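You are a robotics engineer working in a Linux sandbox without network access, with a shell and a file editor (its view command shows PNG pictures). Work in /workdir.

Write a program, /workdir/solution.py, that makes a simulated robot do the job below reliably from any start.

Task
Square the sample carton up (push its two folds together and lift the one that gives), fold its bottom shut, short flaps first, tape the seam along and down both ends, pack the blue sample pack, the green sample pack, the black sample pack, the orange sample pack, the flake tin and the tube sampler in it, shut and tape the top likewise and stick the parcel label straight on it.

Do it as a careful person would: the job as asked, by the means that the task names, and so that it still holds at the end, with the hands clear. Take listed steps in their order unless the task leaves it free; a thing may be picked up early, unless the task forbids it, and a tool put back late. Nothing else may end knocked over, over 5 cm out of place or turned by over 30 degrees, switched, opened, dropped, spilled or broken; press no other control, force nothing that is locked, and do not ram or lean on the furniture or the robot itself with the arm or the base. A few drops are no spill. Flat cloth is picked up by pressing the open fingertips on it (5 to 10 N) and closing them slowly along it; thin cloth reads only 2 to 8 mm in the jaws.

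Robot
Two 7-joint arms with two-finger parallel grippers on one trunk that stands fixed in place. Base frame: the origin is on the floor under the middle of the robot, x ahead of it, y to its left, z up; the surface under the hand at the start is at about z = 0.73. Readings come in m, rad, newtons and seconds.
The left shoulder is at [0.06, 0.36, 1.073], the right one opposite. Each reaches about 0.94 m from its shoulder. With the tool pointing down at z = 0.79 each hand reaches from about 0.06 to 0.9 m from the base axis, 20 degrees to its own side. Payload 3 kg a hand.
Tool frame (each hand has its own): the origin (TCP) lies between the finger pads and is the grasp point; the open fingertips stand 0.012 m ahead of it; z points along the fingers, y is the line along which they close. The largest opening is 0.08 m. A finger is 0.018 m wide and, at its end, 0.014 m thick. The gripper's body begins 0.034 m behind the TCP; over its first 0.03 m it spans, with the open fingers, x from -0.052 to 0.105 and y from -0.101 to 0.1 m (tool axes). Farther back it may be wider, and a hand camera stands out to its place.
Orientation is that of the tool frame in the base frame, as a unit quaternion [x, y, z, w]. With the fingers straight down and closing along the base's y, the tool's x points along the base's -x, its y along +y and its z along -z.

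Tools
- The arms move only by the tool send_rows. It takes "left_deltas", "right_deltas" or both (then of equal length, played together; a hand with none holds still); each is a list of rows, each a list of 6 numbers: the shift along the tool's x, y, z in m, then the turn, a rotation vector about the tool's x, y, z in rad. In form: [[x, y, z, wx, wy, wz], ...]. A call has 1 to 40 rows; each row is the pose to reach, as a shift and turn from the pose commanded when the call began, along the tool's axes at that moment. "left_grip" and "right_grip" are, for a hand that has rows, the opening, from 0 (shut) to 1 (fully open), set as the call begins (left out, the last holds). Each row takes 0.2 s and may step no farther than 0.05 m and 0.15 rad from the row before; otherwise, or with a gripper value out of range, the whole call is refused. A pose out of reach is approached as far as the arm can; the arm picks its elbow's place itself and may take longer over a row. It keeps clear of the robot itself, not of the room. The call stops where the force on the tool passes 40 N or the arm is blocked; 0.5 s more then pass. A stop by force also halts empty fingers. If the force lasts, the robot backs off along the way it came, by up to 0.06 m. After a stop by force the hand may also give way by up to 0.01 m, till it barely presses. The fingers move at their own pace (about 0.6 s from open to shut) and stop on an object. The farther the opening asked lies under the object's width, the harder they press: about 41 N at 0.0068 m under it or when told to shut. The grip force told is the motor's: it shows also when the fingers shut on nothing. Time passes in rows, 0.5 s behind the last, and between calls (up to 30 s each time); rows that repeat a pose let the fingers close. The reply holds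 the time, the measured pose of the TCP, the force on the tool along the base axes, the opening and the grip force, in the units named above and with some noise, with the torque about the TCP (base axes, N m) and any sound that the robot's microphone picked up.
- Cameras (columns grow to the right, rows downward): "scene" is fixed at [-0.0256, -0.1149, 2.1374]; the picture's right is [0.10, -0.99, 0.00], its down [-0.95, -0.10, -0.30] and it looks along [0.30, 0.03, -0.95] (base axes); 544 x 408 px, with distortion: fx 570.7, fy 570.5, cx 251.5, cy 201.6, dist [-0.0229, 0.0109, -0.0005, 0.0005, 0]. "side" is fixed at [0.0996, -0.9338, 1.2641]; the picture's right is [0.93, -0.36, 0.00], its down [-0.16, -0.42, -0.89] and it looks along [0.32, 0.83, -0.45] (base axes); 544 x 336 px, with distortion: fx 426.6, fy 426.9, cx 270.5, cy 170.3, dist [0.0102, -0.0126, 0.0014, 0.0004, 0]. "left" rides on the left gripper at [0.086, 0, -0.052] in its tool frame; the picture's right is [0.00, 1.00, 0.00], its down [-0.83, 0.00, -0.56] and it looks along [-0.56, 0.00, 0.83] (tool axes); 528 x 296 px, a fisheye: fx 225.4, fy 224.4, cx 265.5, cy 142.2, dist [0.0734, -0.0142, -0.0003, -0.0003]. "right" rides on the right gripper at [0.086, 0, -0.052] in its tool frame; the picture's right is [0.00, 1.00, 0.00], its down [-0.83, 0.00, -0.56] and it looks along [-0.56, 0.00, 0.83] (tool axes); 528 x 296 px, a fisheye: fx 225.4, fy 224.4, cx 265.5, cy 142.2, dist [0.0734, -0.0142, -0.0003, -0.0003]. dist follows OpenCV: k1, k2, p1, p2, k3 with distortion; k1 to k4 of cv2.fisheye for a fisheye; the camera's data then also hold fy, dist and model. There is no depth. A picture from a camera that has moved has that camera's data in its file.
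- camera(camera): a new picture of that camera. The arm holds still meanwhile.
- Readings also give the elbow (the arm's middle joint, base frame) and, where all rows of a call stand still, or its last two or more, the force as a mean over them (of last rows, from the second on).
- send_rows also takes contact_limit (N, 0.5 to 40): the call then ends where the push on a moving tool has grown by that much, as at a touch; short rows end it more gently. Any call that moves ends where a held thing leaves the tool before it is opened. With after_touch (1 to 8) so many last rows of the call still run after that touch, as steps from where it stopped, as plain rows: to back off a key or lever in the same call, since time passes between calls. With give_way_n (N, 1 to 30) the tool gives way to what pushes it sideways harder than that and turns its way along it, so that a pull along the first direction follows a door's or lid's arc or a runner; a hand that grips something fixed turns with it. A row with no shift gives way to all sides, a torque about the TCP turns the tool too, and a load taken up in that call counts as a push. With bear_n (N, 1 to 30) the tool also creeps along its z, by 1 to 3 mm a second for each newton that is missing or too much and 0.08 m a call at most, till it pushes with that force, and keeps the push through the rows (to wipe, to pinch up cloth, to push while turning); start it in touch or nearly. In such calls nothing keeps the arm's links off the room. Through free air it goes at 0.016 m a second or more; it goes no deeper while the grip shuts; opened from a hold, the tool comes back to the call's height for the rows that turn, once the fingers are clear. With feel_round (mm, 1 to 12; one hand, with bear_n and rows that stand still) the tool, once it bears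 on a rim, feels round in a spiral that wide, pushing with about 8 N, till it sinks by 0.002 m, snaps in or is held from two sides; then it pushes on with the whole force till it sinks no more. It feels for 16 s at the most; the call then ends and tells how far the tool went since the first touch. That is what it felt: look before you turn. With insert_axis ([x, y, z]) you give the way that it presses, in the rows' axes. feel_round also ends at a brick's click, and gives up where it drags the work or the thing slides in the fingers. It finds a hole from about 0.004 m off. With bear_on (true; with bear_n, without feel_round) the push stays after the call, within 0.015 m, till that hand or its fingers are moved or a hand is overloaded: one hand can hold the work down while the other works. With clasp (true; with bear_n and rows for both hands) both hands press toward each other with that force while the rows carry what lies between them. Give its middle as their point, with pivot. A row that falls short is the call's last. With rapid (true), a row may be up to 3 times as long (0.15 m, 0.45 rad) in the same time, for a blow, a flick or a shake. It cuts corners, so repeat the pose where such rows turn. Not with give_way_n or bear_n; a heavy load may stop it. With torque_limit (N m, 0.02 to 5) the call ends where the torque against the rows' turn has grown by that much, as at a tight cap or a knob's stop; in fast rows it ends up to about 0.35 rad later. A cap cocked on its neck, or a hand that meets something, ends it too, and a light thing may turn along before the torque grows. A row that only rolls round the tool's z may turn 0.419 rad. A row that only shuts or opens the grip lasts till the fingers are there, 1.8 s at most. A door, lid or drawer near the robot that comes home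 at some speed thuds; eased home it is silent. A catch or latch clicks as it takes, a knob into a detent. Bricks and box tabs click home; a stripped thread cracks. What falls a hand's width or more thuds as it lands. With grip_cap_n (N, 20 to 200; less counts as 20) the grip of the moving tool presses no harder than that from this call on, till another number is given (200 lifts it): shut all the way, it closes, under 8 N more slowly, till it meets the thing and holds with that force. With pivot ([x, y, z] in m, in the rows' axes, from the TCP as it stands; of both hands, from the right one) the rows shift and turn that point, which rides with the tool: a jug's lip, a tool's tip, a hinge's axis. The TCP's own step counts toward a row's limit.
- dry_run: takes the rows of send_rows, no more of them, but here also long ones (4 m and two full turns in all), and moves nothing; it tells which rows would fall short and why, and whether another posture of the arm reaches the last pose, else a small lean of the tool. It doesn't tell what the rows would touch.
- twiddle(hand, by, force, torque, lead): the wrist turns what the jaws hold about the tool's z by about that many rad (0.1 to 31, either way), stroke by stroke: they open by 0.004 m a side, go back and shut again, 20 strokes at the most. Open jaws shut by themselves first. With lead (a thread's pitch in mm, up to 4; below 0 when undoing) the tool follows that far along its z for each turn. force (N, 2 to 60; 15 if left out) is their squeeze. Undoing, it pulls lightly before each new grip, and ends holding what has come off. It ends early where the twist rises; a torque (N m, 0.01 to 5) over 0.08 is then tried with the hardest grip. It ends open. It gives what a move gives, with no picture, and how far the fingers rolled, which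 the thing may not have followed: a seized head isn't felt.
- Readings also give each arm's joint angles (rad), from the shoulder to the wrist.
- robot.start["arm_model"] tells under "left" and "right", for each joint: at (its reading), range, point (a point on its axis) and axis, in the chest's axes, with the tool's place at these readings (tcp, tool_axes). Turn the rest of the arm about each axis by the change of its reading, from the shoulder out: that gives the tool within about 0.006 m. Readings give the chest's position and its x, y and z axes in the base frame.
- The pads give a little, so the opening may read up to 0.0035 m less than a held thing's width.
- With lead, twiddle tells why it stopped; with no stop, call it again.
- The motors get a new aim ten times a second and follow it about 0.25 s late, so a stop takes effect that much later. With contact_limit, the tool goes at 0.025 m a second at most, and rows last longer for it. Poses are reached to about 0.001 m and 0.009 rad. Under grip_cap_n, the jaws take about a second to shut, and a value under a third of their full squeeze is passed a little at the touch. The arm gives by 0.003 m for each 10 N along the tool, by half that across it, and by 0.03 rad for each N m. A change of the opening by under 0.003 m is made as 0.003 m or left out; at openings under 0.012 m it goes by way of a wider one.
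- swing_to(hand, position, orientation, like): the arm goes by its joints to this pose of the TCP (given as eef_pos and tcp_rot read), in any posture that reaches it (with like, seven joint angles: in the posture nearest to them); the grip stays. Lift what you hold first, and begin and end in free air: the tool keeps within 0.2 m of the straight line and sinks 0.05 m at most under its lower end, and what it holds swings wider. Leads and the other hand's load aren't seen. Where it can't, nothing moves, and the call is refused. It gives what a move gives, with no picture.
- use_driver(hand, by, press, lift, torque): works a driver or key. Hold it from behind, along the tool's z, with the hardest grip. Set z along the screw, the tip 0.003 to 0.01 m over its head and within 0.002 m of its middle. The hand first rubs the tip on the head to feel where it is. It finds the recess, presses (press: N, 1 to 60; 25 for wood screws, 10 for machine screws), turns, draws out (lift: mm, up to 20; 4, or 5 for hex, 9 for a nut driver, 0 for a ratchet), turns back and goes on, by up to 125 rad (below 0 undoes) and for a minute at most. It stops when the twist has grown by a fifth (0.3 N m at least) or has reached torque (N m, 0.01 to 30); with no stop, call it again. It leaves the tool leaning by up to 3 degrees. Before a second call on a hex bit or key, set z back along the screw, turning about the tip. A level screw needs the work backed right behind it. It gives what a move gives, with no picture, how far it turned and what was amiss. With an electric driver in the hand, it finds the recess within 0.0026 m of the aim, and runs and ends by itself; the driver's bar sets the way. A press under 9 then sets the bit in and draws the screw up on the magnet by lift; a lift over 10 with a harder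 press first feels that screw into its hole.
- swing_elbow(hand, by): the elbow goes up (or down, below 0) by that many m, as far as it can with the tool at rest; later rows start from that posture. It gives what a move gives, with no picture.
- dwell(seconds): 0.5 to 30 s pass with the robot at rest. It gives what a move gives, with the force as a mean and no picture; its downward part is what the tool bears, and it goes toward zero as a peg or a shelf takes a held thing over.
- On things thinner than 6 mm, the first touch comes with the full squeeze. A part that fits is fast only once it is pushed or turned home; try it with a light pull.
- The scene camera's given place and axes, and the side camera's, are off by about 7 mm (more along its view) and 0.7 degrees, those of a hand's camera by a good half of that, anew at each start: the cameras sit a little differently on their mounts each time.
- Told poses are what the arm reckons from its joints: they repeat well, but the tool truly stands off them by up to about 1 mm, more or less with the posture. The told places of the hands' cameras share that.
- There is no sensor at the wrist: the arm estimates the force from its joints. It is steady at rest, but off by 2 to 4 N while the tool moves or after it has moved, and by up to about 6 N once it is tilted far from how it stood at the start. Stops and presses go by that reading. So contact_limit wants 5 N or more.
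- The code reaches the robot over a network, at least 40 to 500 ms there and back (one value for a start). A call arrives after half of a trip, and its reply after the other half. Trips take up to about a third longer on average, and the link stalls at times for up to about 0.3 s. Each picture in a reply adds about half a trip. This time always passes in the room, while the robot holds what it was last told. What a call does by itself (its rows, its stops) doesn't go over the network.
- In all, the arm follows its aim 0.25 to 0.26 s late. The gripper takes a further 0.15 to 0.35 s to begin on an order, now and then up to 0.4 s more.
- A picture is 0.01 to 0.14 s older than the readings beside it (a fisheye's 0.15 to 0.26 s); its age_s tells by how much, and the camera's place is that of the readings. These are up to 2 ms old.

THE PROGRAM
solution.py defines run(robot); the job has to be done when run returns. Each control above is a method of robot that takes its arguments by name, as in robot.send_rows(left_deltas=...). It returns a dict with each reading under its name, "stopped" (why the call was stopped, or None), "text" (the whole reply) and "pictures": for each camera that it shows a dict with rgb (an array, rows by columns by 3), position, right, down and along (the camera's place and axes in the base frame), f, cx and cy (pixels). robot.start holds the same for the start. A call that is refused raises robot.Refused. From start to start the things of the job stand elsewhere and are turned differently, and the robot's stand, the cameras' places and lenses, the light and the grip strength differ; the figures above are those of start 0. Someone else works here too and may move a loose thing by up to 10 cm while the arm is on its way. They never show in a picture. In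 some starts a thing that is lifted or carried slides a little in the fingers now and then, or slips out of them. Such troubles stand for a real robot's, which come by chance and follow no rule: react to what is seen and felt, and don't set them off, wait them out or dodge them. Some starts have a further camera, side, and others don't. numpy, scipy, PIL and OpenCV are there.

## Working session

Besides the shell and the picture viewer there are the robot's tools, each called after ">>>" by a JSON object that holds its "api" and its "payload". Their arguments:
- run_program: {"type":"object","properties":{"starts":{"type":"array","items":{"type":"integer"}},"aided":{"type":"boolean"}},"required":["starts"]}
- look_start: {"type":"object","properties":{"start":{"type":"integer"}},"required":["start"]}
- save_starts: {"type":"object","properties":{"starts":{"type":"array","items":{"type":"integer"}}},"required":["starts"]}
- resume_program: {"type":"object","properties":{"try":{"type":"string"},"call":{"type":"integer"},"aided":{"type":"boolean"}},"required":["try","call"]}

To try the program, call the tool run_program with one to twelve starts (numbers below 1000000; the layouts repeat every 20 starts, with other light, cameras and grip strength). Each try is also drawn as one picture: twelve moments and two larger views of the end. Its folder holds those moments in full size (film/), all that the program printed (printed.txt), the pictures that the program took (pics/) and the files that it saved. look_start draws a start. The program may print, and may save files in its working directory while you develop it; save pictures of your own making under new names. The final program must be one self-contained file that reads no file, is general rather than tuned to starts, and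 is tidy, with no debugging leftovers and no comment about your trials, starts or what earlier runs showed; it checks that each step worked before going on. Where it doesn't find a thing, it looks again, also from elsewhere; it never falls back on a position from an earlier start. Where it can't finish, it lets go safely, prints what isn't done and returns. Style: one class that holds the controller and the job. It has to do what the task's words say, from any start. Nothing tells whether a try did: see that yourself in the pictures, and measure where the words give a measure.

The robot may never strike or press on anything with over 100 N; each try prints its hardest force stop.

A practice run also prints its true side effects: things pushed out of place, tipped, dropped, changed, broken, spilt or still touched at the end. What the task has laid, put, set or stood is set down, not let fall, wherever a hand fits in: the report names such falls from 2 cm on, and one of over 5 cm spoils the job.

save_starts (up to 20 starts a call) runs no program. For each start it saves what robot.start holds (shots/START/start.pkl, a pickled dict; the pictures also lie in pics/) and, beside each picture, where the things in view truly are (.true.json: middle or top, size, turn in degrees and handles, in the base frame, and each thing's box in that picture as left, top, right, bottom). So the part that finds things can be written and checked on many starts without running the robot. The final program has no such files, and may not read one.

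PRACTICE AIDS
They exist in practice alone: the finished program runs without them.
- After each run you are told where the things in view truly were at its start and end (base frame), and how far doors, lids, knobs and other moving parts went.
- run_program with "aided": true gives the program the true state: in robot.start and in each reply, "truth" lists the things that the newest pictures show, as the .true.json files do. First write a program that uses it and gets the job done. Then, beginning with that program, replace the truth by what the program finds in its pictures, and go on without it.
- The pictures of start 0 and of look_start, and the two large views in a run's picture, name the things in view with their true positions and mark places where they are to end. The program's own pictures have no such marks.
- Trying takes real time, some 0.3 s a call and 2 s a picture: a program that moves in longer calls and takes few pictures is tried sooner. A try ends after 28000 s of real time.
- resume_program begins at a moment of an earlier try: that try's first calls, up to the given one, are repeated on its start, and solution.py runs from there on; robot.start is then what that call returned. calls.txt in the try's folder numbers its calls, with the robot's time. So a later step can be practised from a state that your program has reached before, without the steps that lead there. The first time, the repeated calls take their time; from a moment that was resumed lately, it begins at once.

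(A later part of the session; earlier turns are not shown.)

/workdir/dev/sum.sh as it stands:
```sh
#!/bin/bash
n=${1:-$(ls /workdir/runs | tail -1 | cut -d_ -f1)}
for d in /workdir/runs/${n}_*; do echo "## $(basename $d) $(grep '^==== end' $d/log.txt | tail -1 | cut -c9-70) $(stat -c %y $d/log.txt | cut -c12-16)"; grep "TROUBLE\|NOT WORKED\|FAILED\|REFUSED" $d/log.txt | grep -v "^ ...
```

```bash
cd /workdir; cat dev/harness.py; cat dev/an.py; sed -n 48,56p src/p0b_ways.py; ls dev; nproc; free -g
```

```text
import base64, os, sys, pickle, time, traceback
np.set_printoptions(precision=4, suppress=True, linewidth=220)


class Dev(Packer):
    count = 0
    tries = 2

    def attempt(self, name, step, worked):
        def checked():
            ok = worked()
            if not ok:
                self.note('NOT WORKED', name); Dev.misses = getattr(Dev, 'misses', 0) + 1
                if Dev.misses > MAXFAIL: raise SystemExit('too many misses')
            return ok
        return Packer.attempt(self, name, step, checked)

    def back_off(self):
        Dev.fails = getattr(Dev, 'fails', 0) + 1
        if Dev.fails > MAXFAIL: raise SystemExit('too many troubles')
        Packer.back_off(self)

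    def note(self, *items):
        with open('log.txt', 'a') as f:
            print(*[round(float(i), 3) if isinstance(i, (float, np.floating)) else i for i in items], file=f)

    def call(self, control, **a):
        before = {h: (self.joints(h), self.aim[h]) for h in HANDS}
        try:
            reply = Packer.call(self, control, **a)
        except self.robot.Refused as e:
            self.note('   REFUSED', control, e)
            raise
        self.count += 1
        if control == 'send_rows' and not reply['stopped']:
            for h in HANDS:
                if len(a.get(h + '_deltas', [])) > 3: pickle.dump((h, *before[h], a[h + '_deltas'], self.joints(h)), open('ik.pkl', 'ab'))
        f, names = sys._getframe(1), []
        while f and f.f_code.co_name not in ('run', 'attempt') and len(names) < 3:
            if f.f_code.co_name not in ('move', 'shift', '<listcomp>'): names.append(f.f_code.co_name)
            f = f.f_back
        odd = [l for l in reply.get('text', '').split('\n') if l and not l.startswith(('t:', 'left_', 'right_', 'chest', 'taken', 'right joints', 'left joints', 'truth', 'stops so far'))]
        hands = [h for h in HANDS if h + '_deltas' in a or a.get('hand') == h or abs(self.force(h)).max() > 8]
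        self.note('#%d %.0fs %s %s' % (self.count, self.reading['t'], '<'.join(names), a.get('camera', '')),
                  *['%s p%s F%s o%.4f' % (h[0], self.pose(h)[0].round(4), self.force(h).round(1), self.opening(h)) for h in hands], ' / '.join(odd)[:260])
        if control == 'camera':
            self.shots = getattr(self, 'shots', []) + [dict(n=self.count, name=a['camera'], pic=reply['pictures'][a['camera']], opening={h: self.opening(h) for h in HANDS},
                                                            truth=reply.get('truth'), mount=dict(self.mount), hue=dict(self.table_hue))]
            pickle.dump(self.shots[-1], open('shot%03d.pkl' % self.count, 'wb')); self.shots = []
        T = {t['name']: t for t in reply.get('truth') or []}
        old = getattr(self, 'ang', None); old = old if isinstance(old, dict) else {}
        ang = {''.join(w[0].upper() if w in ('bottom', 'top') else w[0] for w in n.split()[2:4]): round(t['now']) for n, t in sorted(T.items()) if 'now' in t and 'carton' in n}
        if 'sample carton' in T: ang['c'] = '%s,%s,%s' % (T['sample carton']['centre'], T['sample carton']['yaw'], T['sample carton']['tilt'])
        if 'sample carton inside' in T: ang['in'] = T['sample carton inside']['top']
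        for n, t in T.items():
            if 'gun' in n and self.held.get('right') == 'gun' and control == 'camera': ang['gun'] = '%s,%s,%s,inhand%s' % (t['centre'], t['yaw'], t['tilt'], ((vec(*t['handles'][0]) - self.pose('right')[0]) @ self.pose('right')[1]).round(4))
        for t in reply.get('truth') or []:
            if t['name'] in ('sample pack', 'flake tin', 'tube sampler') and self.goods and (names[:1] == ['squeeze'] or names[:1] == ['bear']):
                rim, al, ac = self.carton_axes(); d = vec(*t['centre']) - rim
                if np.hypot(*d[:2]) < 0.14: ang['%s%d%+d' % (t['name'][-4:], round((d[2] + 0.086) / 0.023), np.sign(d @ al))] = '%.3f,%.3f,%.3f,y%.0f,t%d' % (d @ al, d @ ac, t['centre'][2], wrap(t['yaw'] - self.carton[2], 180), t['tilt'])
            if t['name'] == 'parcel label' and t['centre'][1] > -0.45: ang['label'] = '%s,%s,%s' % (t['centre'], t['yaw'], t['tilt'])
        new = {k: v for k, v in ang.items() if old.get(k) != v and k != 'bw'}
        if new: self.note('      T', *['%s=%s' % (k, str(v).replace(' ', '')) for k, v in new.items()])
        self.ang = {**old, **ang}
        return reply


def run(robot):
    job = Dev(robot) if STATE is None else Dev.__new__(Dev)
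    if STATE is not None:
        job.__dict__.update(pickle.loads(base64.b64decode(STATE)))
        job.robot = robot
        d = job.__dict__
        if 'standing' in d:
            d['carton'] = d['former'] = np.r_[d.pop('standing'), d['rim_height']]; d.pop('radii', None)
        if abs(robot.start['t'] - job.reading['t']) > 3:
            job.reading.update(robot.start); job.aim = {h: job.pose(h) for h in HANDS}
        job.troubles = (RuntimeError, robot.Refused)
        for k, v in dict(goods={}, held={}, untaped=set(LEGS), sounds='', views=None).items(): d.setdefault(k, v)
    def save():
        state = {k: v for k, v in job.__dict__.items() if k not in ('robot', 'troubles', 'views')}
        state['reading'] = {k: v for k, v in job.reading.items() if k not in ('pictures', 'truth')}
        pickle.dump(state, open('state%03d.pkl' % job.count, 'wb'))

    todo = []
    for name in STEPS:
        if name[0].isdigit():
            a, _, b = name.rstrip('()').partition('-'); todo += list(range(int(a), int(b or a) + 1))
        else: todo.append(name)
    for name in todo:
        t0 = time.process_time(); ok = True
        title = '%d %s' % (name, job.steps()[name][0]) if isinstance(name, int) else name[:40].replace('\n', ' ')
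        job.note('==== ' + title)
        try:
            if isinstance(name, int): ok = job.attempt(*job.steps()[name])
            else: exec(name if name.startswith('job') else 'job.' + name, dict(globals(), job=job))
        except BaseException:
            e = sys.exc_info(); print('CRASH', repr(e[1]), [(f.name, f.lineno) for f in traceback.extract_tb(e[2])][1:]); job.note('FAILED', repr(e[1])); ok = False
        save()
        job.note('==== end', title, ok, 'call', job.count, 'cpu', time.process_time() - t0)
        if not ok: print('FAILED', title, 'call', job.count); break
    else: print('done: call', job.count, 't=%.0f' % job.reading['t'])
exec(open('/workdir/dev/pl.py').read())
names=['g0','g1','g2']+['h%d'%i for i in range(len(HAND_BALLS)-3)]+['a%d'%i for i in range(len(ARM_BALLS))]+['upper','elbow']
def explain(f,plan):
    tr={}; rooms={}
    for h in plan:
        room,post,t=f.rate(h,[plan[h]]); tr[h]=t[:,0]; rooms[h]=room[0]
    out=[]
    if len(tr)==2:
        for i,(l,r) in enumerate(zip(tr['left'],tr['right'])):
            g=np.linalg.norm(l[:,None]-r[None],axis=2)-BARE-BARE[:,None]; a,b=np.unravel_index(g.argmin(),g.shape)
            out.append('%d:%s-%s %.0f'%(i,names[a],names[b],g.min()*1000))
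    return {h:round(v,2) for h,v in rooms.items()},out
def load(run,call,k):
    f=Packer(FakeRobot(k)); f.__dict__.update(pickle.load(open('/workdir/runs/%s/state%03d.pkl'%(run,call),'rb'))); f.note=print; return f
def detail(f,plan):
    for h,way in plan.items():
        room,post,t=f.rate(h,[way]); q=post; s=[]
        for (p,a) in way:
            q,sl=f.solve(h,p[None],a[None],q,False); b=f.balls(h,q)[0]; g=f.clearance(b)-BARE
            s.append('%.2f/%s%.0f'%(sl[0],names[g.argmin()],g.min()*1000))
        print('  ',h,round(room[0],2),' '.join(s))
    print('  ',explain(f,plan)[1])
    """Points that bend a flap outward from within."""
    steps = ((-0.025, 0.11), (-0.025, 0.062), (0.01, 0.055), (0.035, 0.04), (0.05, 0.02), (0.055, 0), (0.05, -0.01))
    return [(half + reach, height, 20) for reach, height in steps]


def closing(half, outside, tilt):
    """Points that push a flap upright from outside and then fold it flat."""
    points = [(half + outside, 0.12, 5)] + [(half + reach, np.interp(reach, (0.035, 0.06, 0.088), (0.062, 0.05, 0.03)), 5)
                                            for reach in np.minimum(outside, (0.088, 0.06, 0.035))]
an.py
an1.py
an10.py
an11.py
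an12.py
an13.py
an2.py
an3.py
an4.py
an5.py
an6.py
an7.py
an8.py
an9.py
base.py
bk.py
bk0.py
build.py
cal.py
cam.py
e1.py
e10.py
e11.py
e12.py
e13.py
e14.py
e15.py
e16.py
e17.py
e18.py
e19.py
e2.py
e20.py
e21.py
e22.py
e23.py
e24.py
e25.py
e26.py
e27.py
e28.py
e29.py
e3.py
e30.py
e31.py
e32.py
e4.py
e5.py
e6.py
e7.py
e8.py
e9.py
ed.py
fake.py
h1.py
h2.py
harness.py
kin.py
lay.py
lay2.py
lg.sh
mk.sh
mont.py
off.py
pl.py
shot.py
src_068
src_073
st.py
st1.py
st2.py
st3.py
st4.py
st5.py
st6.py
st7.py
sum.sh
sv.py
x1.py
x2.py
x3.py
x4.py
2
               total        used        free      shared  buff/cache   available
Mem:               3           0           3           0           0           3
Swap:              0           0           0
```

```bash
cd /workdir; cat > dev/lv.sh <<'EOF'
#!/bin/bash
# lv.sh RUN [from-pattern] [n lines] [cut]
grep -v "picture<\|elbow" /workdir/runs/$1/log.txt | sed -e "s/ o0\.0[0-9]*//g" -e 's/  */ /g' -e 's/\[ /[/g' -e 's/ \]/]/g' | awk -v p="${2:-====}" 'f||$0~p{f=1;print}' | head -${3:-60} | cut -c1-${4:-220}
EOF
chmod +x dev/lv.sh; dev/sum.sh 076; dev/lv.sh 076_start17 "==== 1 " 70
```

```text
## 076_start1  2 standing it up False call 67 cpu 30.375 03:37
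TROUBLE standing it up the carton has been moved
NOT WORKED standing it up
TROUBLE standing it up the carton has been moved
NOT WORKED standing it up
TROUBLE standing it up the carton has been moved
## 076_start10  19 pressing the label down straight True call 483 cpu 0.659 04:05
TROUBLE squaring the carton up stopped in row 34 (right hand): the force on the tool passed its limit at 53 N
NOT WORKED squaring the carton up
TROUBLE squaring the carton up the carton was not under the hand
NOT WORKED squaring the carton up
## 076_start11  6 taping the bottom False call 118 cpu 2.123 03:40
TROUBLE taping the bottom stopped in row 10 (right hand): the force on the tool passed its limit at 40 N
NOT WORKED taping the bottom
TROUBLE taping the bottom stopped in row 11 (right hand): the force on the tool passed its limit at 40 N
NOT WORKED taping the bottom
TROUBLE taping the bottom stopped in row 10 (right hand): the force on the tool passed its limit at 40 N
## 076_start14  6 taping the bottom False call 119 cpu 3.483 03:39
TROUBLE taping the bottom stopped in row 10 (right hand): the force on the tool passed its limit at 40 N
NOT WORKED taping the bottom
TROUBLE taping the bottom stopped in row 10 (right hand): the force on the tool passed its limit at 40 N
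NOT WORKED taping the bottom
TROUBLE taping the bottom stopped in row 10 (right hand): the force on the tool passed its limit at 40 N
## 076_start16  3 spreading the long bottom flaps False call 57 cpu 0.803 03:36
TROUBLE standing it up a pose was out of reach
TROUBLE spreading the long bottom flaps it is out of reach
NOT WORKED spreading the long bottom flaps
TROUBLE spreading the long bottom flaps it is out of reach
## 076_start17  1 squaring the carton up False call 65 cpu 9.437 03:35
TROUBLE squaring the carton up stopped in row 20 (right hand): the force on the tool passed its limit at 44 N
NOT WORKED squaring the carton up
TROUBLE squaring the carton up something lies beside a fold
NOT WORKED squaring the carton up
TROUBLE squaring the carton up stopped in row 19 (right hand): the force on the tool passed its limit at 44 N
## 076_start19  1 squaring the carton up False call 38 cpu 3.391 03:33
TROUBLE squaring the carton up stopped in row 9 (left hand): the force on the tool passed its limit at 40 N
NOT WORKED squaring the carton up
TROUBLE squaring the carton up there is no room
NOT WORKED squaring the carton up
TROUBLE squaring the carton up there is no room
## 076_start2  4 folding the short bottom flaps False call 93 cpu 4.239 03:38
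   REFUSED swing_to it found no way there; nothing moved
TROUBLE folding the short bottom flaps a pose was out of reach
NOT WORKED folding the short bottom flaps
   REFUSED swing_to it found no way there; nothing moved
   REFUSED swing_to it found no way there; nothing moved
TROUBLE folding the short bottom flaps a pose was out of reach
NOT WORKED folding the short bottom flaps
   REFUSED swing_to it found no way there; nothing moved
   REFUSED swing_to it found no way there; nothing moved
TROUBLE folding the short bottom flaps a pose was out of reach
## 076_start4  7 turning the carton over False call 232 cpu 2.904 03:49
TROUBLE squaring the carton up stopped in row 18 (right hand): the force on the tool passed its limit at 41 N
NOT WORKED squaring the carton up
TROUBLE squaring the carton up stopped in row 18 (right hand): the force on the tool passed its limit at 44 N
NOT WORKED squaring the carton up
TROUBLE turning the carton over a pose was out of reach
## 076_start5  6 taping the bottom False call 191 cpu 2.876 03:45
TROUBLE squaring the carton up there is no room at the folds
NOT WORKED squaring the carton up
TROUBLE taping the bottom stopped in row 15 (left hand): the force on the tool passed its limit at 40 N
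NOT WORKED taping the bottom
TROUBLE taping the bottom stopped in row 15 (right hand): the force on the tool passed its limit at 60 N
## 076_start7  10 packing the blue sample pack False call 216 cpu 3.528 03:47
TROUBLE packing the blue sample pack it is out of reach
NOT WORKED packing the blue sample pack
TROUBLE packing the blue sample pack it is out of reach
NOT WORKED packing the blue sample pack
TROUBLE packing the blue sample pack it is out of reach
## 076_start8  6 taping the bottom False call 103 cpu 1.46 03:39
TROUBLE taping the bottom a pose was out of reach
NOT WORKED taping the bottom
TROUBLE taping the bottom a pose was out of reach
NOT WORKED taping the bottom
TROUBLE taping the bottom a pose was out of reach
==== 1 squaring the carton up
rank (array([0.5919, 0.0508, -71.0469, 2.0004]), 'right', -12) [0.5746 0.612 0.5844 0.6666]
rank ('left', 90) [1. 1. 1. 1.]
#10 16s glide<begin<drag l p[0.6351 -0.0297 0.8481] F[2.5 -2.2 1.2] 
 T bT=0 fB=0
carton [0.6116 0.0434 -71.0375 2.0003] 0.671
#13 18s drag<make_room<square_up l p[0.6353 -0.0293 0.757] F[2.3 -1.5 1.1] 
 T c=[0.611,0.046,0.732],-71.0,0
#14 21s bear<drag<make_room l p[0.6357 -0.0294 0.7551] F[-0.5 0.9 7.9] 
 T c=[0.612,0.046,0.732],-71.0,0 in=[0.57,0.032,0.813]
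#15 23s drag<make_room<square_up l p[0.6197 -0.0254 0.7549] F[5.5 -0.3 5.1] 
 T c=[0.598,0.049,0.732],-71.0,0 in=[0.556,0.035,0.813]
#16 24s drag<make_room<square_up l p[0.6177 -0.0247 0.7999] F[2.2 -1.8 0.1] 
 T c=[0.597,0.049,0.732],-71.0,0 in=[0.555,0.035,0.813]
rank (120,) [1. 1. 1. -1.2969]
#17 28s glide<begin<look l p[0.5533 0.0844 0.9947] F[1.7 -2.4 0.] r p[0.554 -0.1344 0.9986] F[0.3 -0.3 -0.1] 
carton [0.5954 0.0493 -71.4008 2.0002] 0.905
carton [0.5954 0.0493 -71.4034 2.0002] 0.905
rank (array([0.5954, 0.0493, -71.4008, 2.0002]), 'right', 12) [0.2743 0.5746 -2.4347 -2.8339]
#20 31s glide<approach<square_up l p[0.5542 0.1706 0.8643] F[1.4 -2.3 0.1] r p[0.6901 -0.2227 0.8672] F[0.1 -0.7 0.8] 
 T rT=0 rw=2
carton [0.5972 0.0484 -71.4518 1.9997] 0.692
#23 33s square_up l p[0.5539 0.1723 0.7696] F[1. -4.7 -0.7] r p[0.6894 -0.2219 0.7716] F[1.1 0.3 -0.3] 
 T rB=0
#24 34s square_up l p[0.5546 0.1727 0.7451] F[0.3 -3.4 0.2] r p[0.6895 -0.2219 0.7473] F[0.7 -1.2 -0.8] 
#25 36s square_up l p[0.5557 0.1717 0.7451] F[-4.5 10.2 4.4] r p[0.6866 -0.2138 0.7473] F[6. -18.2 0.8] 
 T c=[0.596,0.054,0.732],-72.0,0 in=[0.554,0.04,0.813]
#26 41s square_up l p[0.5529 0.1806 0.7451] F[1.4 -1.6 -0.5] r p[0.6767 -0.1855 0.8663] F[1.7 -0.2 0.7] stopped in row 20 (right hand): the force on the tool passed its limit at 44 N (the readings are from after the stop
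 T c=[0.593,0.062,0.733],-72.0,1 in=[0.551,0.048,0.815]
TROUBLE squaring the carton up stopped in row 20 (right hand): the force on the tool passed its limit at 44 N (the readings are from after the stop); the commanded pose is now the measured one
#27 43s back_off<back_off l p[0.5528 0.1815 0.8253] F[2.2 -2.4 -1.8] 
 T c=[0.593,0.062,0.732],-72.0,0 in=[0.551,0.049,0.813]
#28 45s back_off<back_off r p[0.6763 -0.1851 0.9467] F[0.6 0.7 -1.4] 
#29 47s glide<rise<park l p[0.5528 0.1818 1.08] F[0. -2.9 0.3] 
#30 49s glide<park<back_off l p[0.4205 0.5005 1.099] F[1.2 -2.1 -1.3] 
#31 51s glide<rise<park r p[0.6767 -0.1849 1.0797] F[0.2 -0.6 -0.4] 
#32 54s glide<park<back_off r p[0.4202 -0.5004 1.1018] F[-0.1 0.5 0.] 
rank (120,) [1. 1. 1. -1.2969]
#33 58s glide<begin<look l p[0.5506 0.1003 1.0453] F[0.5 -0.8 1.1] r p[0.5501 -0.1183 1.0466] F[0.6 -0.6 0.1] 
carton [0.5916 0.0614 -72.2776 20.5175] 0.38 [0.6103 0.0533 -160.2454 46.1207] 0.332
carton [0.5916 0.0625 -72.0741 2.0006] 0.947
NOT WORKED squaring the carton up
rank (array([0.5947, 0.053 , -72.0741, 2.0006]), 'right', -12) [0.5746 0.5754 0.5747 0.5894]
rank ('left', 90) [1. 1. 1. 1.]
#36 65s glide<begin<drag l p[0.6154 -0.0143 0.8487] F[0.4 -2.4 0.2] 
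carton [0.5949 0.0601 -71.7468 2.0006] 0.648
#38 66s drag<make_room<square_up l p[0.6167 -0.0132 0.7562] F[0.6 -2.5 1.7] 
#39 69s bear<drag<make_room l p[0.617 -0.0132 0.7551] F[1.5 -1.5 7.1] 
 T c=[0.594,0.062,0.732],-72.0,0 in=[0.551,0.048,0.813]
#40 70s drag<make_room<square_up l p[0.6198 -0.0227 0.755] F[-1.2 1. 7.1] 
 T c=[0.597,0.053,0.732],-73.0,0 in=[0.554,0.04,0.813]
#41 71s drag<make_room<square_up l p[0.618 -0.023 0.8005] F[1.1 -4.1 -0.4] 
 T c=[0.596,0.053,0.732],-73.0,0
rank (120,) [1. 1. 1. -1.2969]
#42 75s glide<begin<look l p[0.5549 0.0865 0.995] F[2.5 -3.1 -0.5] r p[0.5558 -0.133 0.9982] F[-0.1 0.4 0.5] 
carton [0.5945 0.0526 -72.7041 2.0007] 0.88
carton [0.5945 0.0526 -72.7044 2.0007] 0.88
rank (array([0.5945, 0.0526, -72.7041, 2.0007]), 'right', 12) [0.373 0.5746 -2.6604 -2.8943]
#45 78s glide<approach<square_up l p[0.5563 0.1766 0.8649] F[0.7 -1.9 2.7] r p[0.6829 -0.2215 0.8688] F[0. -0.3 -0.7] 
carton [0.5967 0.052 -72.645 2.0005] 0.79
#48 80s square_up l p[0.5555 0.1748 0.7696] F[2. 0. 0.6] r p[0.6821 -0.221 0.7714] F[0.7 -0.2 -0.8] 
#49 82s square_up l p[0.556 0.1747 0.7455] F[0.9 -0.9 0.2] r p[0.6824 -0.2207 0.7464] F[-1.2 -1. 0.2] stopped in row 5 (right hand): the force on the tool changed by as much as was asked; the commanded pose now lies on t
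TROUBLE squaring the carton up something lies beside a fold
#50 84s back_off<back_off l p[0.5553 0.1768 0.8248] F[0.9 -0.4 -0.1] 
#51 86s back_off<back_off r p[0.6848 -0.2163 0.8251] F[-0.1 -0.3 -1.2] 
#52 88s glide<rise<park l p[0.5553 0.1772 1.0795] F[0.5 -2.7 -0.1] 
#53 92s glide<park<back_off l p[0.4221 0.4996 1.0996] F[0.9 -2.8 0.] 
#54 94s glide<rise<park r p[0.6835 -0.2167 1.0799] F[0.1 0. -1.1] 
#55 98s glide<park<back_off r p[0.4209 -0.5006 1.0999] F[0.5 0.1 -0.8] 
rank (120,) [1. 1. 1. -1.2969]
```

```bash
cd /workdir; for k in 10 19 4; do echo "#### $k"; dev/lv.sh 076_start$k "==== 1 " 200 190 | awk '/==== 2/{exit}1' | grep -v "back_off\|glide\|^carton\|rank (1" ; done
```

```text
#### 10
==== 1 squaring the carton up
rank (array([0.5161, 0.0901, -79.3844, 2.0004]), 'right', 12) [0.5808 0.5099 0.5365 0.5746]
rank ('left', 90) [1. 1. 0.8626 1.]
 T bT=0 fT=0
#12 20s drag<make_room<square_up l p[0.5013 0.0111 0.756] F[-1.5 0.2 -3.] 
#13 23s bear<drag<make_room l p[0.5016 0.011 0.7549] F[-2. 1.8 8.9] 
 T in=[0.458,0.091,0.813]
#14 25s drag<make_room<square_up l p[0.5301 0.0098 0.7549] F[-4. -0.7 9.3] 
 T rT=0 in=[0.474,0.084,0.813]
#15 26s drag<make_room<square_up l p[0.5301 0.0117 0.7997] F[1.8 -1.2 -1.6] 
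rank (array([0.5311, 0.0905, -83.3136, 2.0003]), 'right', 12) [0.5657 0.5148 0.4902 0.5751]
rank ('left', 90) [1. 1. 1. 1.]
#21 38s drag<make_room<square_up l p[0.5253 0.0088 0.7561] F[0.6 1.3 -0.9] 
#22 41s bear<drag<make_room l p[0.5255 0.0085 0.7547] F[-1.5 2.9 7.5] 
#23 42s drag<make_room<square_up l p[0.5397 0.0103 0.7548] F[-4.4 0.5 10.2] 
 T in=[0.488,0.086,0.813]
#24 44s drag<make_room<square_up l p[0.5397 0.0123 0.7998] F[0.4 -2. -4.3] 
rank (array([0.53 , 0.09 , -83.3863, 2.0001]), 'right', 12) [0.5489 -0.2711 -3.5997 -4.0784]
 T c=[0.532,0.091,0.732],-83.0,0
 T rw=2
#31 53s square_up l p[0.5158 0.2179 0.7693] F[0.1 -1.3 -1.8] r p[0.5661 -0.1951 0.7728] F[-2.2 -2.2 -1.8] 
#32 55s square_up l p[0.5157 0.2185 0.7442] F[0.1 0.2 -2.4] r p[0.5665 -0.1952 0.7475] F[-3. -1.6 0.3] 
#33 57s square_up l p[0.516 0.2177 0.7441] F[-3.3 15.7 -2.5] r p[0.5652 -0.1859 0.7473] F[1.1 -20.8 2.7] 
 T c=[0.531,0.094,0.732],-83.0,0 in=[0.486,0.089,0.814]
#34 64s square_up l p[0.5207 0.2232 0.7543] F[0.4 2.6 1.1] r p[0.5533 -0.0865 0.9016] F[1.1 -7. -1.6] stopped in row 34 (right hand): the force on the tool passed its limit at 53 N (the read
 T lw=76 rw=76 c=[0.536,0.075,0.732],-84.0,0 in=[0.492,0.07,0.814]
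TROUBLE squaring the carton up stopped in row 34 (right hand): the force on the tool passed its limit at 53 N (the readings are from after the stop); the commanded pose is now the measured o
 T lT=1 lw=22 rw=22 c=[0.532,0.122,0.732],-85.0,0 in=[0.488,0.118,0.813]
NOT WORKED squaring the carton up
rank (array([0.5482, 0.0846, -85.0574, 21.4917]), 'right', 12) [0.5672 0.668 0.7132 0.7098]
rank ('left', 90) [1. 1. 0.8155 1.]
#46 90s drag<make_room<square_up l p[0.5361 0.0484 0.7826] F[-1.4 -1.2 -0.9] 
 T lw=11 c=[0.532,0.123,0.732],-85.0,0 in=[0.488,0.12,0.813]
#47 93s bear<drag<make_room l p[0.5365 0.0482 0.7549] F[-0.4 0.8 7.8] 
 T lw=2 c=[0.532,0.124,0.732],-85.0,0
TROUBLE squaring the carton up the carton was not under the hand
 T lT=0
NOT WORKED squaring the carton up
rank (array([0.5476, 0.0861, -85.0937, 2.0117]), 'right', 12) [0.5799 0.6747 0.6913 0.4723]
rank ('left', 90) [1. 1. 0.8816 1.]
#58 120s drag<make_room<square_up l p[0.5356 0.0449 0.756] F[1.1 0.2 -1.6] 
#59 123s bear<drag<make_room l p[0.5362 0.0448 0.7548] F[-0.8 1.8 9.] 
 T in=[0.488,0.119,0.813]
#60 125s drag<make_room<square_up l p[0.5554 0.0074 0.7548] F[0.6 3.3 6.3] 
 T in=[0.507,0.082,0.813]
#61 126s drag<make_room<square_up l p[0.5543 0.0067 0.7987] F[0.9 0.3 -3.4] 
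rank (array([0.5489, 0.0859, -84.6998, 2.0111]), 'right', 12) [0.6052 -0.4525 -3.6661 -3.9853]
 T c=[0.551,0.086,0.732],-85.0,0
 T rw=2
#69 138s square_up l p[0.5372 0.214 0.7696] F[-0.3 -0.5 -1.5] r p[0.5783 -0.2001 0.7726] F[-0.4 -2.1 0.8] 
#70 139s square_up l p[0.5373 0.2135 0.7451] F[0.5 -0.5 -1.2] r p[0.5779 -0.1999 0.7475] F[0.1 -4.3 -0.1] 
#71 141s square_up l p[0.5375 0.2129 0.7448] F[-1.6 17.4 -0.3] r p[0.5785 -0.1911 0.7474] F[0.9 -21.3 -1.1] 
 T c=[0.551,0.09,0.732],-85.0,0 in=[0.506,0.086,0.813]
#72 149s square_up l p[0.5373 0.2126 0.7437] F[0. 8.1 -2.1] r p[0.5654 -0.0774 0.8702] F[-1.6 -10.1 1.] 
 T lw=97 rw=97 c=[0.556,0.034,0.732],-85.0,0 in=[0.512,0.03,0.813]
#73 152s bear<square_up l p[0.5369 0.2138 0.7439] F[-0.5 10.8 -2.2] r p[0.5668 -0.0765 0.8564] F[-1.6 -9.1 22.8] 
 T lw=99 rw=99 c=[0.556,0.034,0.732],-84.0,0 in=[0.512,0.029,0.814]
#74 155s square_up l p[0.5525 0.0514 0.9408] F[-0.2 1.8 -3.1] r p[0.5668 -0.0723 0.8482] F[-6.2 -2.4 24.5] 
 T lw=100 rw=100 c=[0.556,0.036,0.732],-85.0,0 in=[0.512,0.032,0.813]
#75 157s square_up l p[0.5526 0.0513 0.9143] F[-0.3 -0.9 -1.] r p[0.5667 -0.0724 0.8482] F[-4.6 -2.3 23.7] 
#76 160s bear<square_up l p[0.5525 0.0518 0.9081] F[-5.6 1.5 23.1] r p[0.5667 -0.0721 0.8482] F[-3. -1.2 22.6] 
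 T c=[0.557,0.036,0.732],-85.0,0
#77 162s square_up l p[0.5528 0.0509 0.9082] F[-6.7 1.2 22.8] r p[0.5666 -0.1306 0.9688] F[-0.1 -1.1 -1.] 
#78 166s overbend<square_up l p[0.5448 0.1388 0.8634] F[-7.5 -1.5 25.5] 
 T lw=135 rw=135 c=[0.558,0.023,0.744],-86.0,6 in=[0.512,0.028,0.826]
#79 177s overbend<square_up l p[0.5469 0.1401 0.863] F[-1.9 -1. 23.7] 
 T c=[0.56,0.022,0.746],-85.0,7 in=[0.515,0.029,0.827]
#80 181s overbend<square_up l p[0.5521 0.0546 0.9562] F[-0.9 0.3 -2.5] 
 T lw=93 rw=93 c=[0.559,0.02,0.732],-85.0,0 in=[0.514,0.016,0.813]
==== end 1 squaring the carton up True call 83 cpu 9.669
#### 19
==== 1 squaring the carton up
rank (array([0.5235, 0.1125, -86.8168, 2.]), 'right', 12) [0.6502 0.3297 -3.8706 -4.1563]
 T rT=0
#13 14s square_up l p[0.5161 0.2416 0.7688] F[-0.8 1.4 -2.1] r p[0.5419 -0.1746 0.7716] F[-1.5 0.8 3.7] 
#14 15s square_up l p[0.5162 0.2419 0.744] F[-0.4 -0.1 -1.5] r p[0.5418 -0.1748 0.7472] F[-2.3 0. 1.3] 
#15 17s square_up l p[0.5162 0.2403 0.7436] F[-1.1 18.5 0.5] r p[0.5422 -0.1651 0.7467] F[0.4 -19.9 3.8] 
 T c=[0.523,0.116,0.732],-86.0,0 in=[0.478,0.113,0.814]
#16 25s square_up l p[0.5161 0.2397 0.7437] F[-1.5 8.2 -1.4] r p[0.5331 -0.0515 0.8694] F[-0.5 -5.8 1.2] 
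 T lw=96 rw=96 c=[0.525,0.062,0.732],-87.0,0 in=[0.481,0.059,0.813]
#17 28s bear<square_up l p[0.5157 0.2406 0.7433] F[-1.2 10.1 -2.2] r p[0.5337 -0.0507 0.8578] F[-4.3 -8.9 24.] 
 T lw=97 rw=97 in=[0.481,0.059,0.814]
#18 31s square_up l p[0.5258 0.0796 0.9408] F[0.4 0.1 -1.9] r p[0.5346 -0.0456 0.8477] F[-4.5 0.5 22.9] 
 T bT=0 lw=99 rw=99 c=[0.525,0.065,0.732],-87.0,0 in=[0.48,0.062,0.813]
#19 33s square_up l p[0.526 0.079 0.9141] F[-0.3 0.5 0.2] r p[0.5346 -0.0455 0.8477] F[-4.4 1. 22.9] 
#20 36s bear<square_up l p[0.5255 0.08 0.9093] F[-7.5 3.5 23.1] r p[0.5348 -0.0454 0.8476] F[-3.2 0.9 22.9] 
 T in=[0.481,0.062,0.813]
#21 38s square_up l p[0.5258 0.0791 0.9098] F[-6.5 2. 22.3] r p[0.5349 -0.1068 0.9664] F[-1.6 2.1 1.7] 
#22 41s overbend<square_up l p[0.5258 0.1205 0.8948] F[-0.3 0.8 2.5] stopped in row 9 (left hand): the force on the tool passed its limit at 40 N (the readings are from after the stop); the 
 T lw=117 rw=117 c=[0.527,0.054,0.732],-86.0,0 in=[0.483,0.051,0.813]
TROUBLE squaring the carton up stopped in row 9 (left hand): the force on the tool passed its limit at 40 N (the readings are from after the stop); the commanded pose is now the measured one
 T lw=53 rw=53 c=[0.527,0.055,0.732],-86.0,0 in=[0.483,0.052,0.813]
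NOT WORKED squaring the carton up
TROUBLE squaring the carton up there is no room
NOT WORKED squaring the carton up
TROUBLE squaring the carton up there is no room
FAILED SystemExit('too many troubles')
==== end 1 squaring the carton up False call 38 cpu 3.391
#### 4
==== 1 squaring the carton up
rank (array([0.5168, -0.1224, -182.0857, 2.0001]), 'right', 12) [-0.4333 -0.4333 -0.4333 -0.4333]
rank (array([0.4942, -0.0365, -152.0857, 2.0001]), 'right', -12) [0.3507 0.3296 0.2615 0.2552]
rank ('left', 270) [1. 0.7792 1. 1.]
 T lw=2
#12 25s drag<make_room<square_up l p[0.4366 -0.1198 0.7559] F[-0.4 0.2 0.5] 
 T in=[0.518,-0.081,0.813]
#13 28s bear<drag<make_room l p[0.4367 -0.1198 0.7549] F[-0.7 0. 6.4] 
#14 31s drag<make_room<square_up l p[0.4239 -0.0759 0.7551] F[0.3 -2.2 7.4] 
 T in=[0.498,-0.032,0.813]
#15 32s drag<make_room<square_up l p[0.4228 -0.0744 0.8011] F[0.4 0.1 -1.2] 
rank (array([0.5064, -0.0738, -168.7089, 2.0006]), 'right', 12) [-0.4333 -0.4333 -0.4333 -0.4333]
rank (array([0.4983, -0.0322, -148.7089, 2.0006]), 'right', -12) [0.3762 0.3339 0.3155 0.3018]
rank ('left', 90) [1. 1. 1. 1.]
#21 49s drag<make_room<square_up l p[0.4292 -0.0899 0.7569] F[1.2 -1. 0.6] 
#22 52s bear<drag<make_room l p[0.4293 -0.0898 0.7549] F[-1.7 0.6 8.] 
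#23 55s drag<make_room<square_up l p[0.4291 -0.0748 0.7552] F[-1.1 -0.3 7.] 
 T in=[0.496,-0.024,0.813]
#24 56s drag<make_room<square_up l p[0.4292 -0.0732 0.8017] F[-0.5 -1. -0.1] 
rank (array([0.5088, -0.0648, -165.5769, 2.0005]), 'right', 12) [-0.4333 -0.4333 -0.556 -0.556]
rank (array([0.4822, -0.0263, -155.5769, 2.0005]), 'right', -12) [0.3343 0.3276 0.3275 0.2975]
rank ('left', 90) [1. 1. 1. 1.]
#30 72s drag<make_room<square_up l p[0.4314 -0.0849 0.7563] F[-0.9 -0.1 0.4] 
#31 75s bear<drag<make_room l p[0.4324 -0.0848 0.755] F[-1.4 1.7 7.6] 
#32 77s drag<make_room<square_up l p[0.4108 -0.0612 0.7551] F[1.6 -2.7 6.9] 
 T in=[0.469,0.003,0.814]
#33 78s drag<make_room<square_up l p[0.4084 -0.0588 0.8002] F[-0.3 -0.7 -0.6] 
 T in=[0.468,0.004,0.813]
rank (array([0.4853, -0.0366, -158.8923, 2.0007]), 'right', 12) [0.2243 0.2475 -0.3553 -0.3553]
 T c=[0.484,-0.038,0.732],-159.0,0
 T rw=2
#40 87s square_up l p[0.606 0.0103 0.7692] F[-0.7 0.5 0.] r p[0.2181 -0.142 0.7728] F[-0.1 0. 0.3] 
#41 89s square_up l p[0.6056 0.0093 0.7445] F[0.4 -0.8 -0.4] r p[0.2176 -0.1421 0.7479] F[1.8 -0.7 1.2] 
#42 90s square_up l p[0.6067 0.0109 0.747] F[15.7 6.6 -1.1] r p[0.2293 -0.1377 0.7464] F[-14.7 -6.9 2.2] 
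 T c=[0.491,-0.033,0.733],-159.0,0 in=[0.474,0.008,0.814]
#43 94s square_up l p[0.618 0.0186 0.746] F[0.2 0. 0.7] r p[0.2552 -0.1268 0.8499] F[-0.8 0.6 1.1] stopped in row 18 (right hand): the force on the tool passed its limit at 41 N (the reading
 T c=[0.5,-0.028,0.732],-158.0,0 in=[0.484,0.014,0.814]
TROUBLE squaring the carton up stopped in row 18 (right hand): the force on the tool passed its limit at 41 N (the readings are from after the stop); the commanded pose is now the measured o
NOT WORKED squaring the carton up
rank (array([0.5014, -0.0265, -157.9278, 2.001]), 'right', 12) [-0.163 -0.163 -0.6579 -0.6579]
rank (array([0.496 , -0.0299, -147.9278, 2.001]), 'right', -12) [0.3512 0.2891 0.2642 0.2393]
rank ('left', 90) [1. 1. 1. 1.]
#57 129s drag<make_room<square_up l p[0.4268 -0.0562 0.7564] F[0.1 -1.7 0.] 
#58 132s bear<drag<make_room l p[0.4274 -0.0565 0.7548] F[0.5 0.1 8.5] 
 T in=[0.484,0.014,0.813]
#59 134s drag<make_room<square_up l p[0.4282 -0.0723 0.7549] F[-1.3 1.7 9.7] 
 T in=[0.474,0.006,0.813]
#60 135s drag<make_room<square_up l p[0.4278 -0.0719 0.8013] F[0.1 -0.3 0.8] 
rank (array([0.4975, -0.0297, -149.9735, 2.0018]), 'right', 12) [0.2819 0.3917 -1.2309 -1.2309]
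#67 146s swing<approach<square_up r p[0.25 -0.2758 1.08] F[1.5 -0.9 0.1] 
#68 149s swing<approach<square_up l p[0.609 0.1349 1.0796] F[-0.6 -1.3 -1.2] 
#69 151s approach<square_up l p[0.6098 0.034 0.8649] F[-0.6 -0.6 0.1] r p[0.2498 -0.1757 0.867] F[1.2 0.1 1.6] 
 T c=[0.496,-0.033,0.732],-150.0,0
#72 153s square_up l p[0.6096 0.0341 0.7698] F[-0.7 -0.8 0.6] r p[0.25 -0.1758 0.7718] F[0.2 -0.6 1.] 
#73 155s square_up l p[0.6093 0.0338 0.7452] F[-0.6 0.1 -0.3] r p[0.2494 -0.1754 0.747] F[0. -0.1 1.] 
#74 156s square_up l p[0.6088 0.0349 0.747] F[12.5 7.4 0.1] r p[0.2587 -0.1706 0.7462] F[-18. -13.1 8.2] 
 T c=[0.502,-0.028,0.733],-150.0,0 in=[0.478,0.011,0.815]
#75 160s square_up l p[0.6206 0.0441 0.7457] F[-0.8 0.1 0.4] r p[0.2836 -0.1544 0.8485] F[0.4 0. 0.6] stopped in row 18 (right hand): the force on the tool passed its limit at 44 N (the read
 T lB=-1 lT=-1 c=[0.513,-0.019,0.732],-149.0,0 in=[0.491,0.02,0.813]
TROUBLE squaring the carton up stopped in row 18 (right hand): the force on the tool passed its limit at 44 N (the readings are from after the stop); the commanded pose is now the measured o
NOT WORKED squaring the carton up
rank (array([0.5147, -0.0163, -149.4738, 2.0027]), 'right', 12) [-0.0506 -0.0506 -1.5382 -1.5382]
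rank (array([0.471 , -0.0233, -159.4738, 2.0027]), 'right', -12) [0.3991 0.3474 0.244 0.194]
rank ('left', 90) [1. 1. 1. 1.]
#87 193s drag<make_room<square_up l p[0.4455 -0.0568 0.7556] F[0. -1.1 -0.2] 
 T in=[0.491,0.019,0.813]
#88 196s bear<drag<make_room l p[0.4454 -0.0576 0.7549] F[-1.1 0.4 8.6] 
#89 199s drag<make_room<square_up l p[0.3981 -0.0516 0.7549] F[3. -1. 8.2] 
 T in=[0.456,0.016,0.813]
#90 200s drag<make_room<square_up l p[0.3956 -0.0507 0.8017] F[-0.5 -1.8 -0.3] 
 T in=[0.456,0.017,0.813]
rank (90,) [1. 0.7322 1. -1.2969]
rank (array([0.471 , -0.0223, -159.0807, 2.0032]), 'right', 12) [0.2435 0.3969 -0.5094 -0.5094]
 T c=[0.471,-0.025,0.732],-159.0,0
#97 212s square_up l p[0.5915 0.0237 0.7697] F[-0.7 -1.2 -1.1] r p[0.2045 -0.1275 0.7723] F[0. 0. 1.3] 
#98 213s square_up l p[0.592 0.0242 0.7447] F[-0.6 -1.3 -0.5] r p[0.2042 -0.1275 0.7472] F[1.6 0.1 1.1] 
#99 215s square_up l p[0.5923 0.026 0.7468] F[15.4 6.2 -0.8] r p[0.2146 -0.1229 0.746] F[-15.3 -7.9 -0.1] 
 T c=[0.477,-0.02,0.733],-159.0,0 in=[0.46,0.022,0.814]
#100 223s square_up l p[0.5904 0.024 0.7446] F[6.2 2.2 -1.4] r p[0.3179 -0.0807 0.869] F[-8.5 -3.5 1.7] 
 T lw=96 rw=96 c=[0.425,-0.04,0.732],-159.0,0 in=[0.409,0.001,0.814]
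#101 226s bear<square_up l p[0.592 0.0255 0.7456] F[9.6 3.9 -1.6] r p[0.3198 -0.0791 0.8567] F[-8.7 -5.1 22.2] 
 T lw=99 rw=99 c=[0.424,-0.041,0.733],-159.0,1 in=[0.407,0.001,0.815]
#102 228s square_up l p[0.4384 -0.0316 0.9407] F[0.6 -0.8 -1.9] r p[0.3231 -0.0781 0.8487] F[0.3 -2.8 25.5] 
 T lw=100 rw=100 c=[0.425,-0.04,0.732],-159.0,0 in=[0.409,0.001,0.813]
#103 230s square_up l p[0.4388 -0.0313 0.9139] F[-0.2 -0.5 -0.2] r p[0.323 -0.0782 0.8488] F[0.2 -0.8 23.3] 
 T c=[0.426,-0.04,0.732],-159.0,0
#104 233s bear<square_up l p[0.4413 -0.0304 0.9081] F[-3.1 4.6 22.] r p[0.3245 -0.0775 0.8481] F[5.7 -2.4 22.6] 
 T lw=101 rw=101 c=[0.425,-0.04,0.732],-159.0,0
#105 234s square_up l p[0.4425 -0.03 0.9077] F[1. 5.5 21.1] r p[0.2664 -0.1006 0.9727] F[1.7 -0.5 -0.9] 
#106 238s overbend<square_up l p[0.524 0.0001 0.8635] F[-0.5 3.9 23.7] 
 T lw=135 rw=135 c=[0.414,-0.045,0.749],-159.0,9 in=[0.41,0.001,0.83]
#107 249s overbend<square_up l p[0.5237 -0.001 0.8633] F[1. 0.3 22.6] 
 T c=[0.414,-0.046,0.749],-159.0,9 in=[0.409,0.0,0.83]
#108 253s overbend<square_up l p[0.4419 -0.0307 0.9581] F[0.3 -1. -0.4] 
 T lw=93 rw=93 c=[0.411,-0.047,0.732],-159.0,0 in=[0.395,-0.006,0.813]
==== end 1 squaring the carton up True call 112 cpu 58.105
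```

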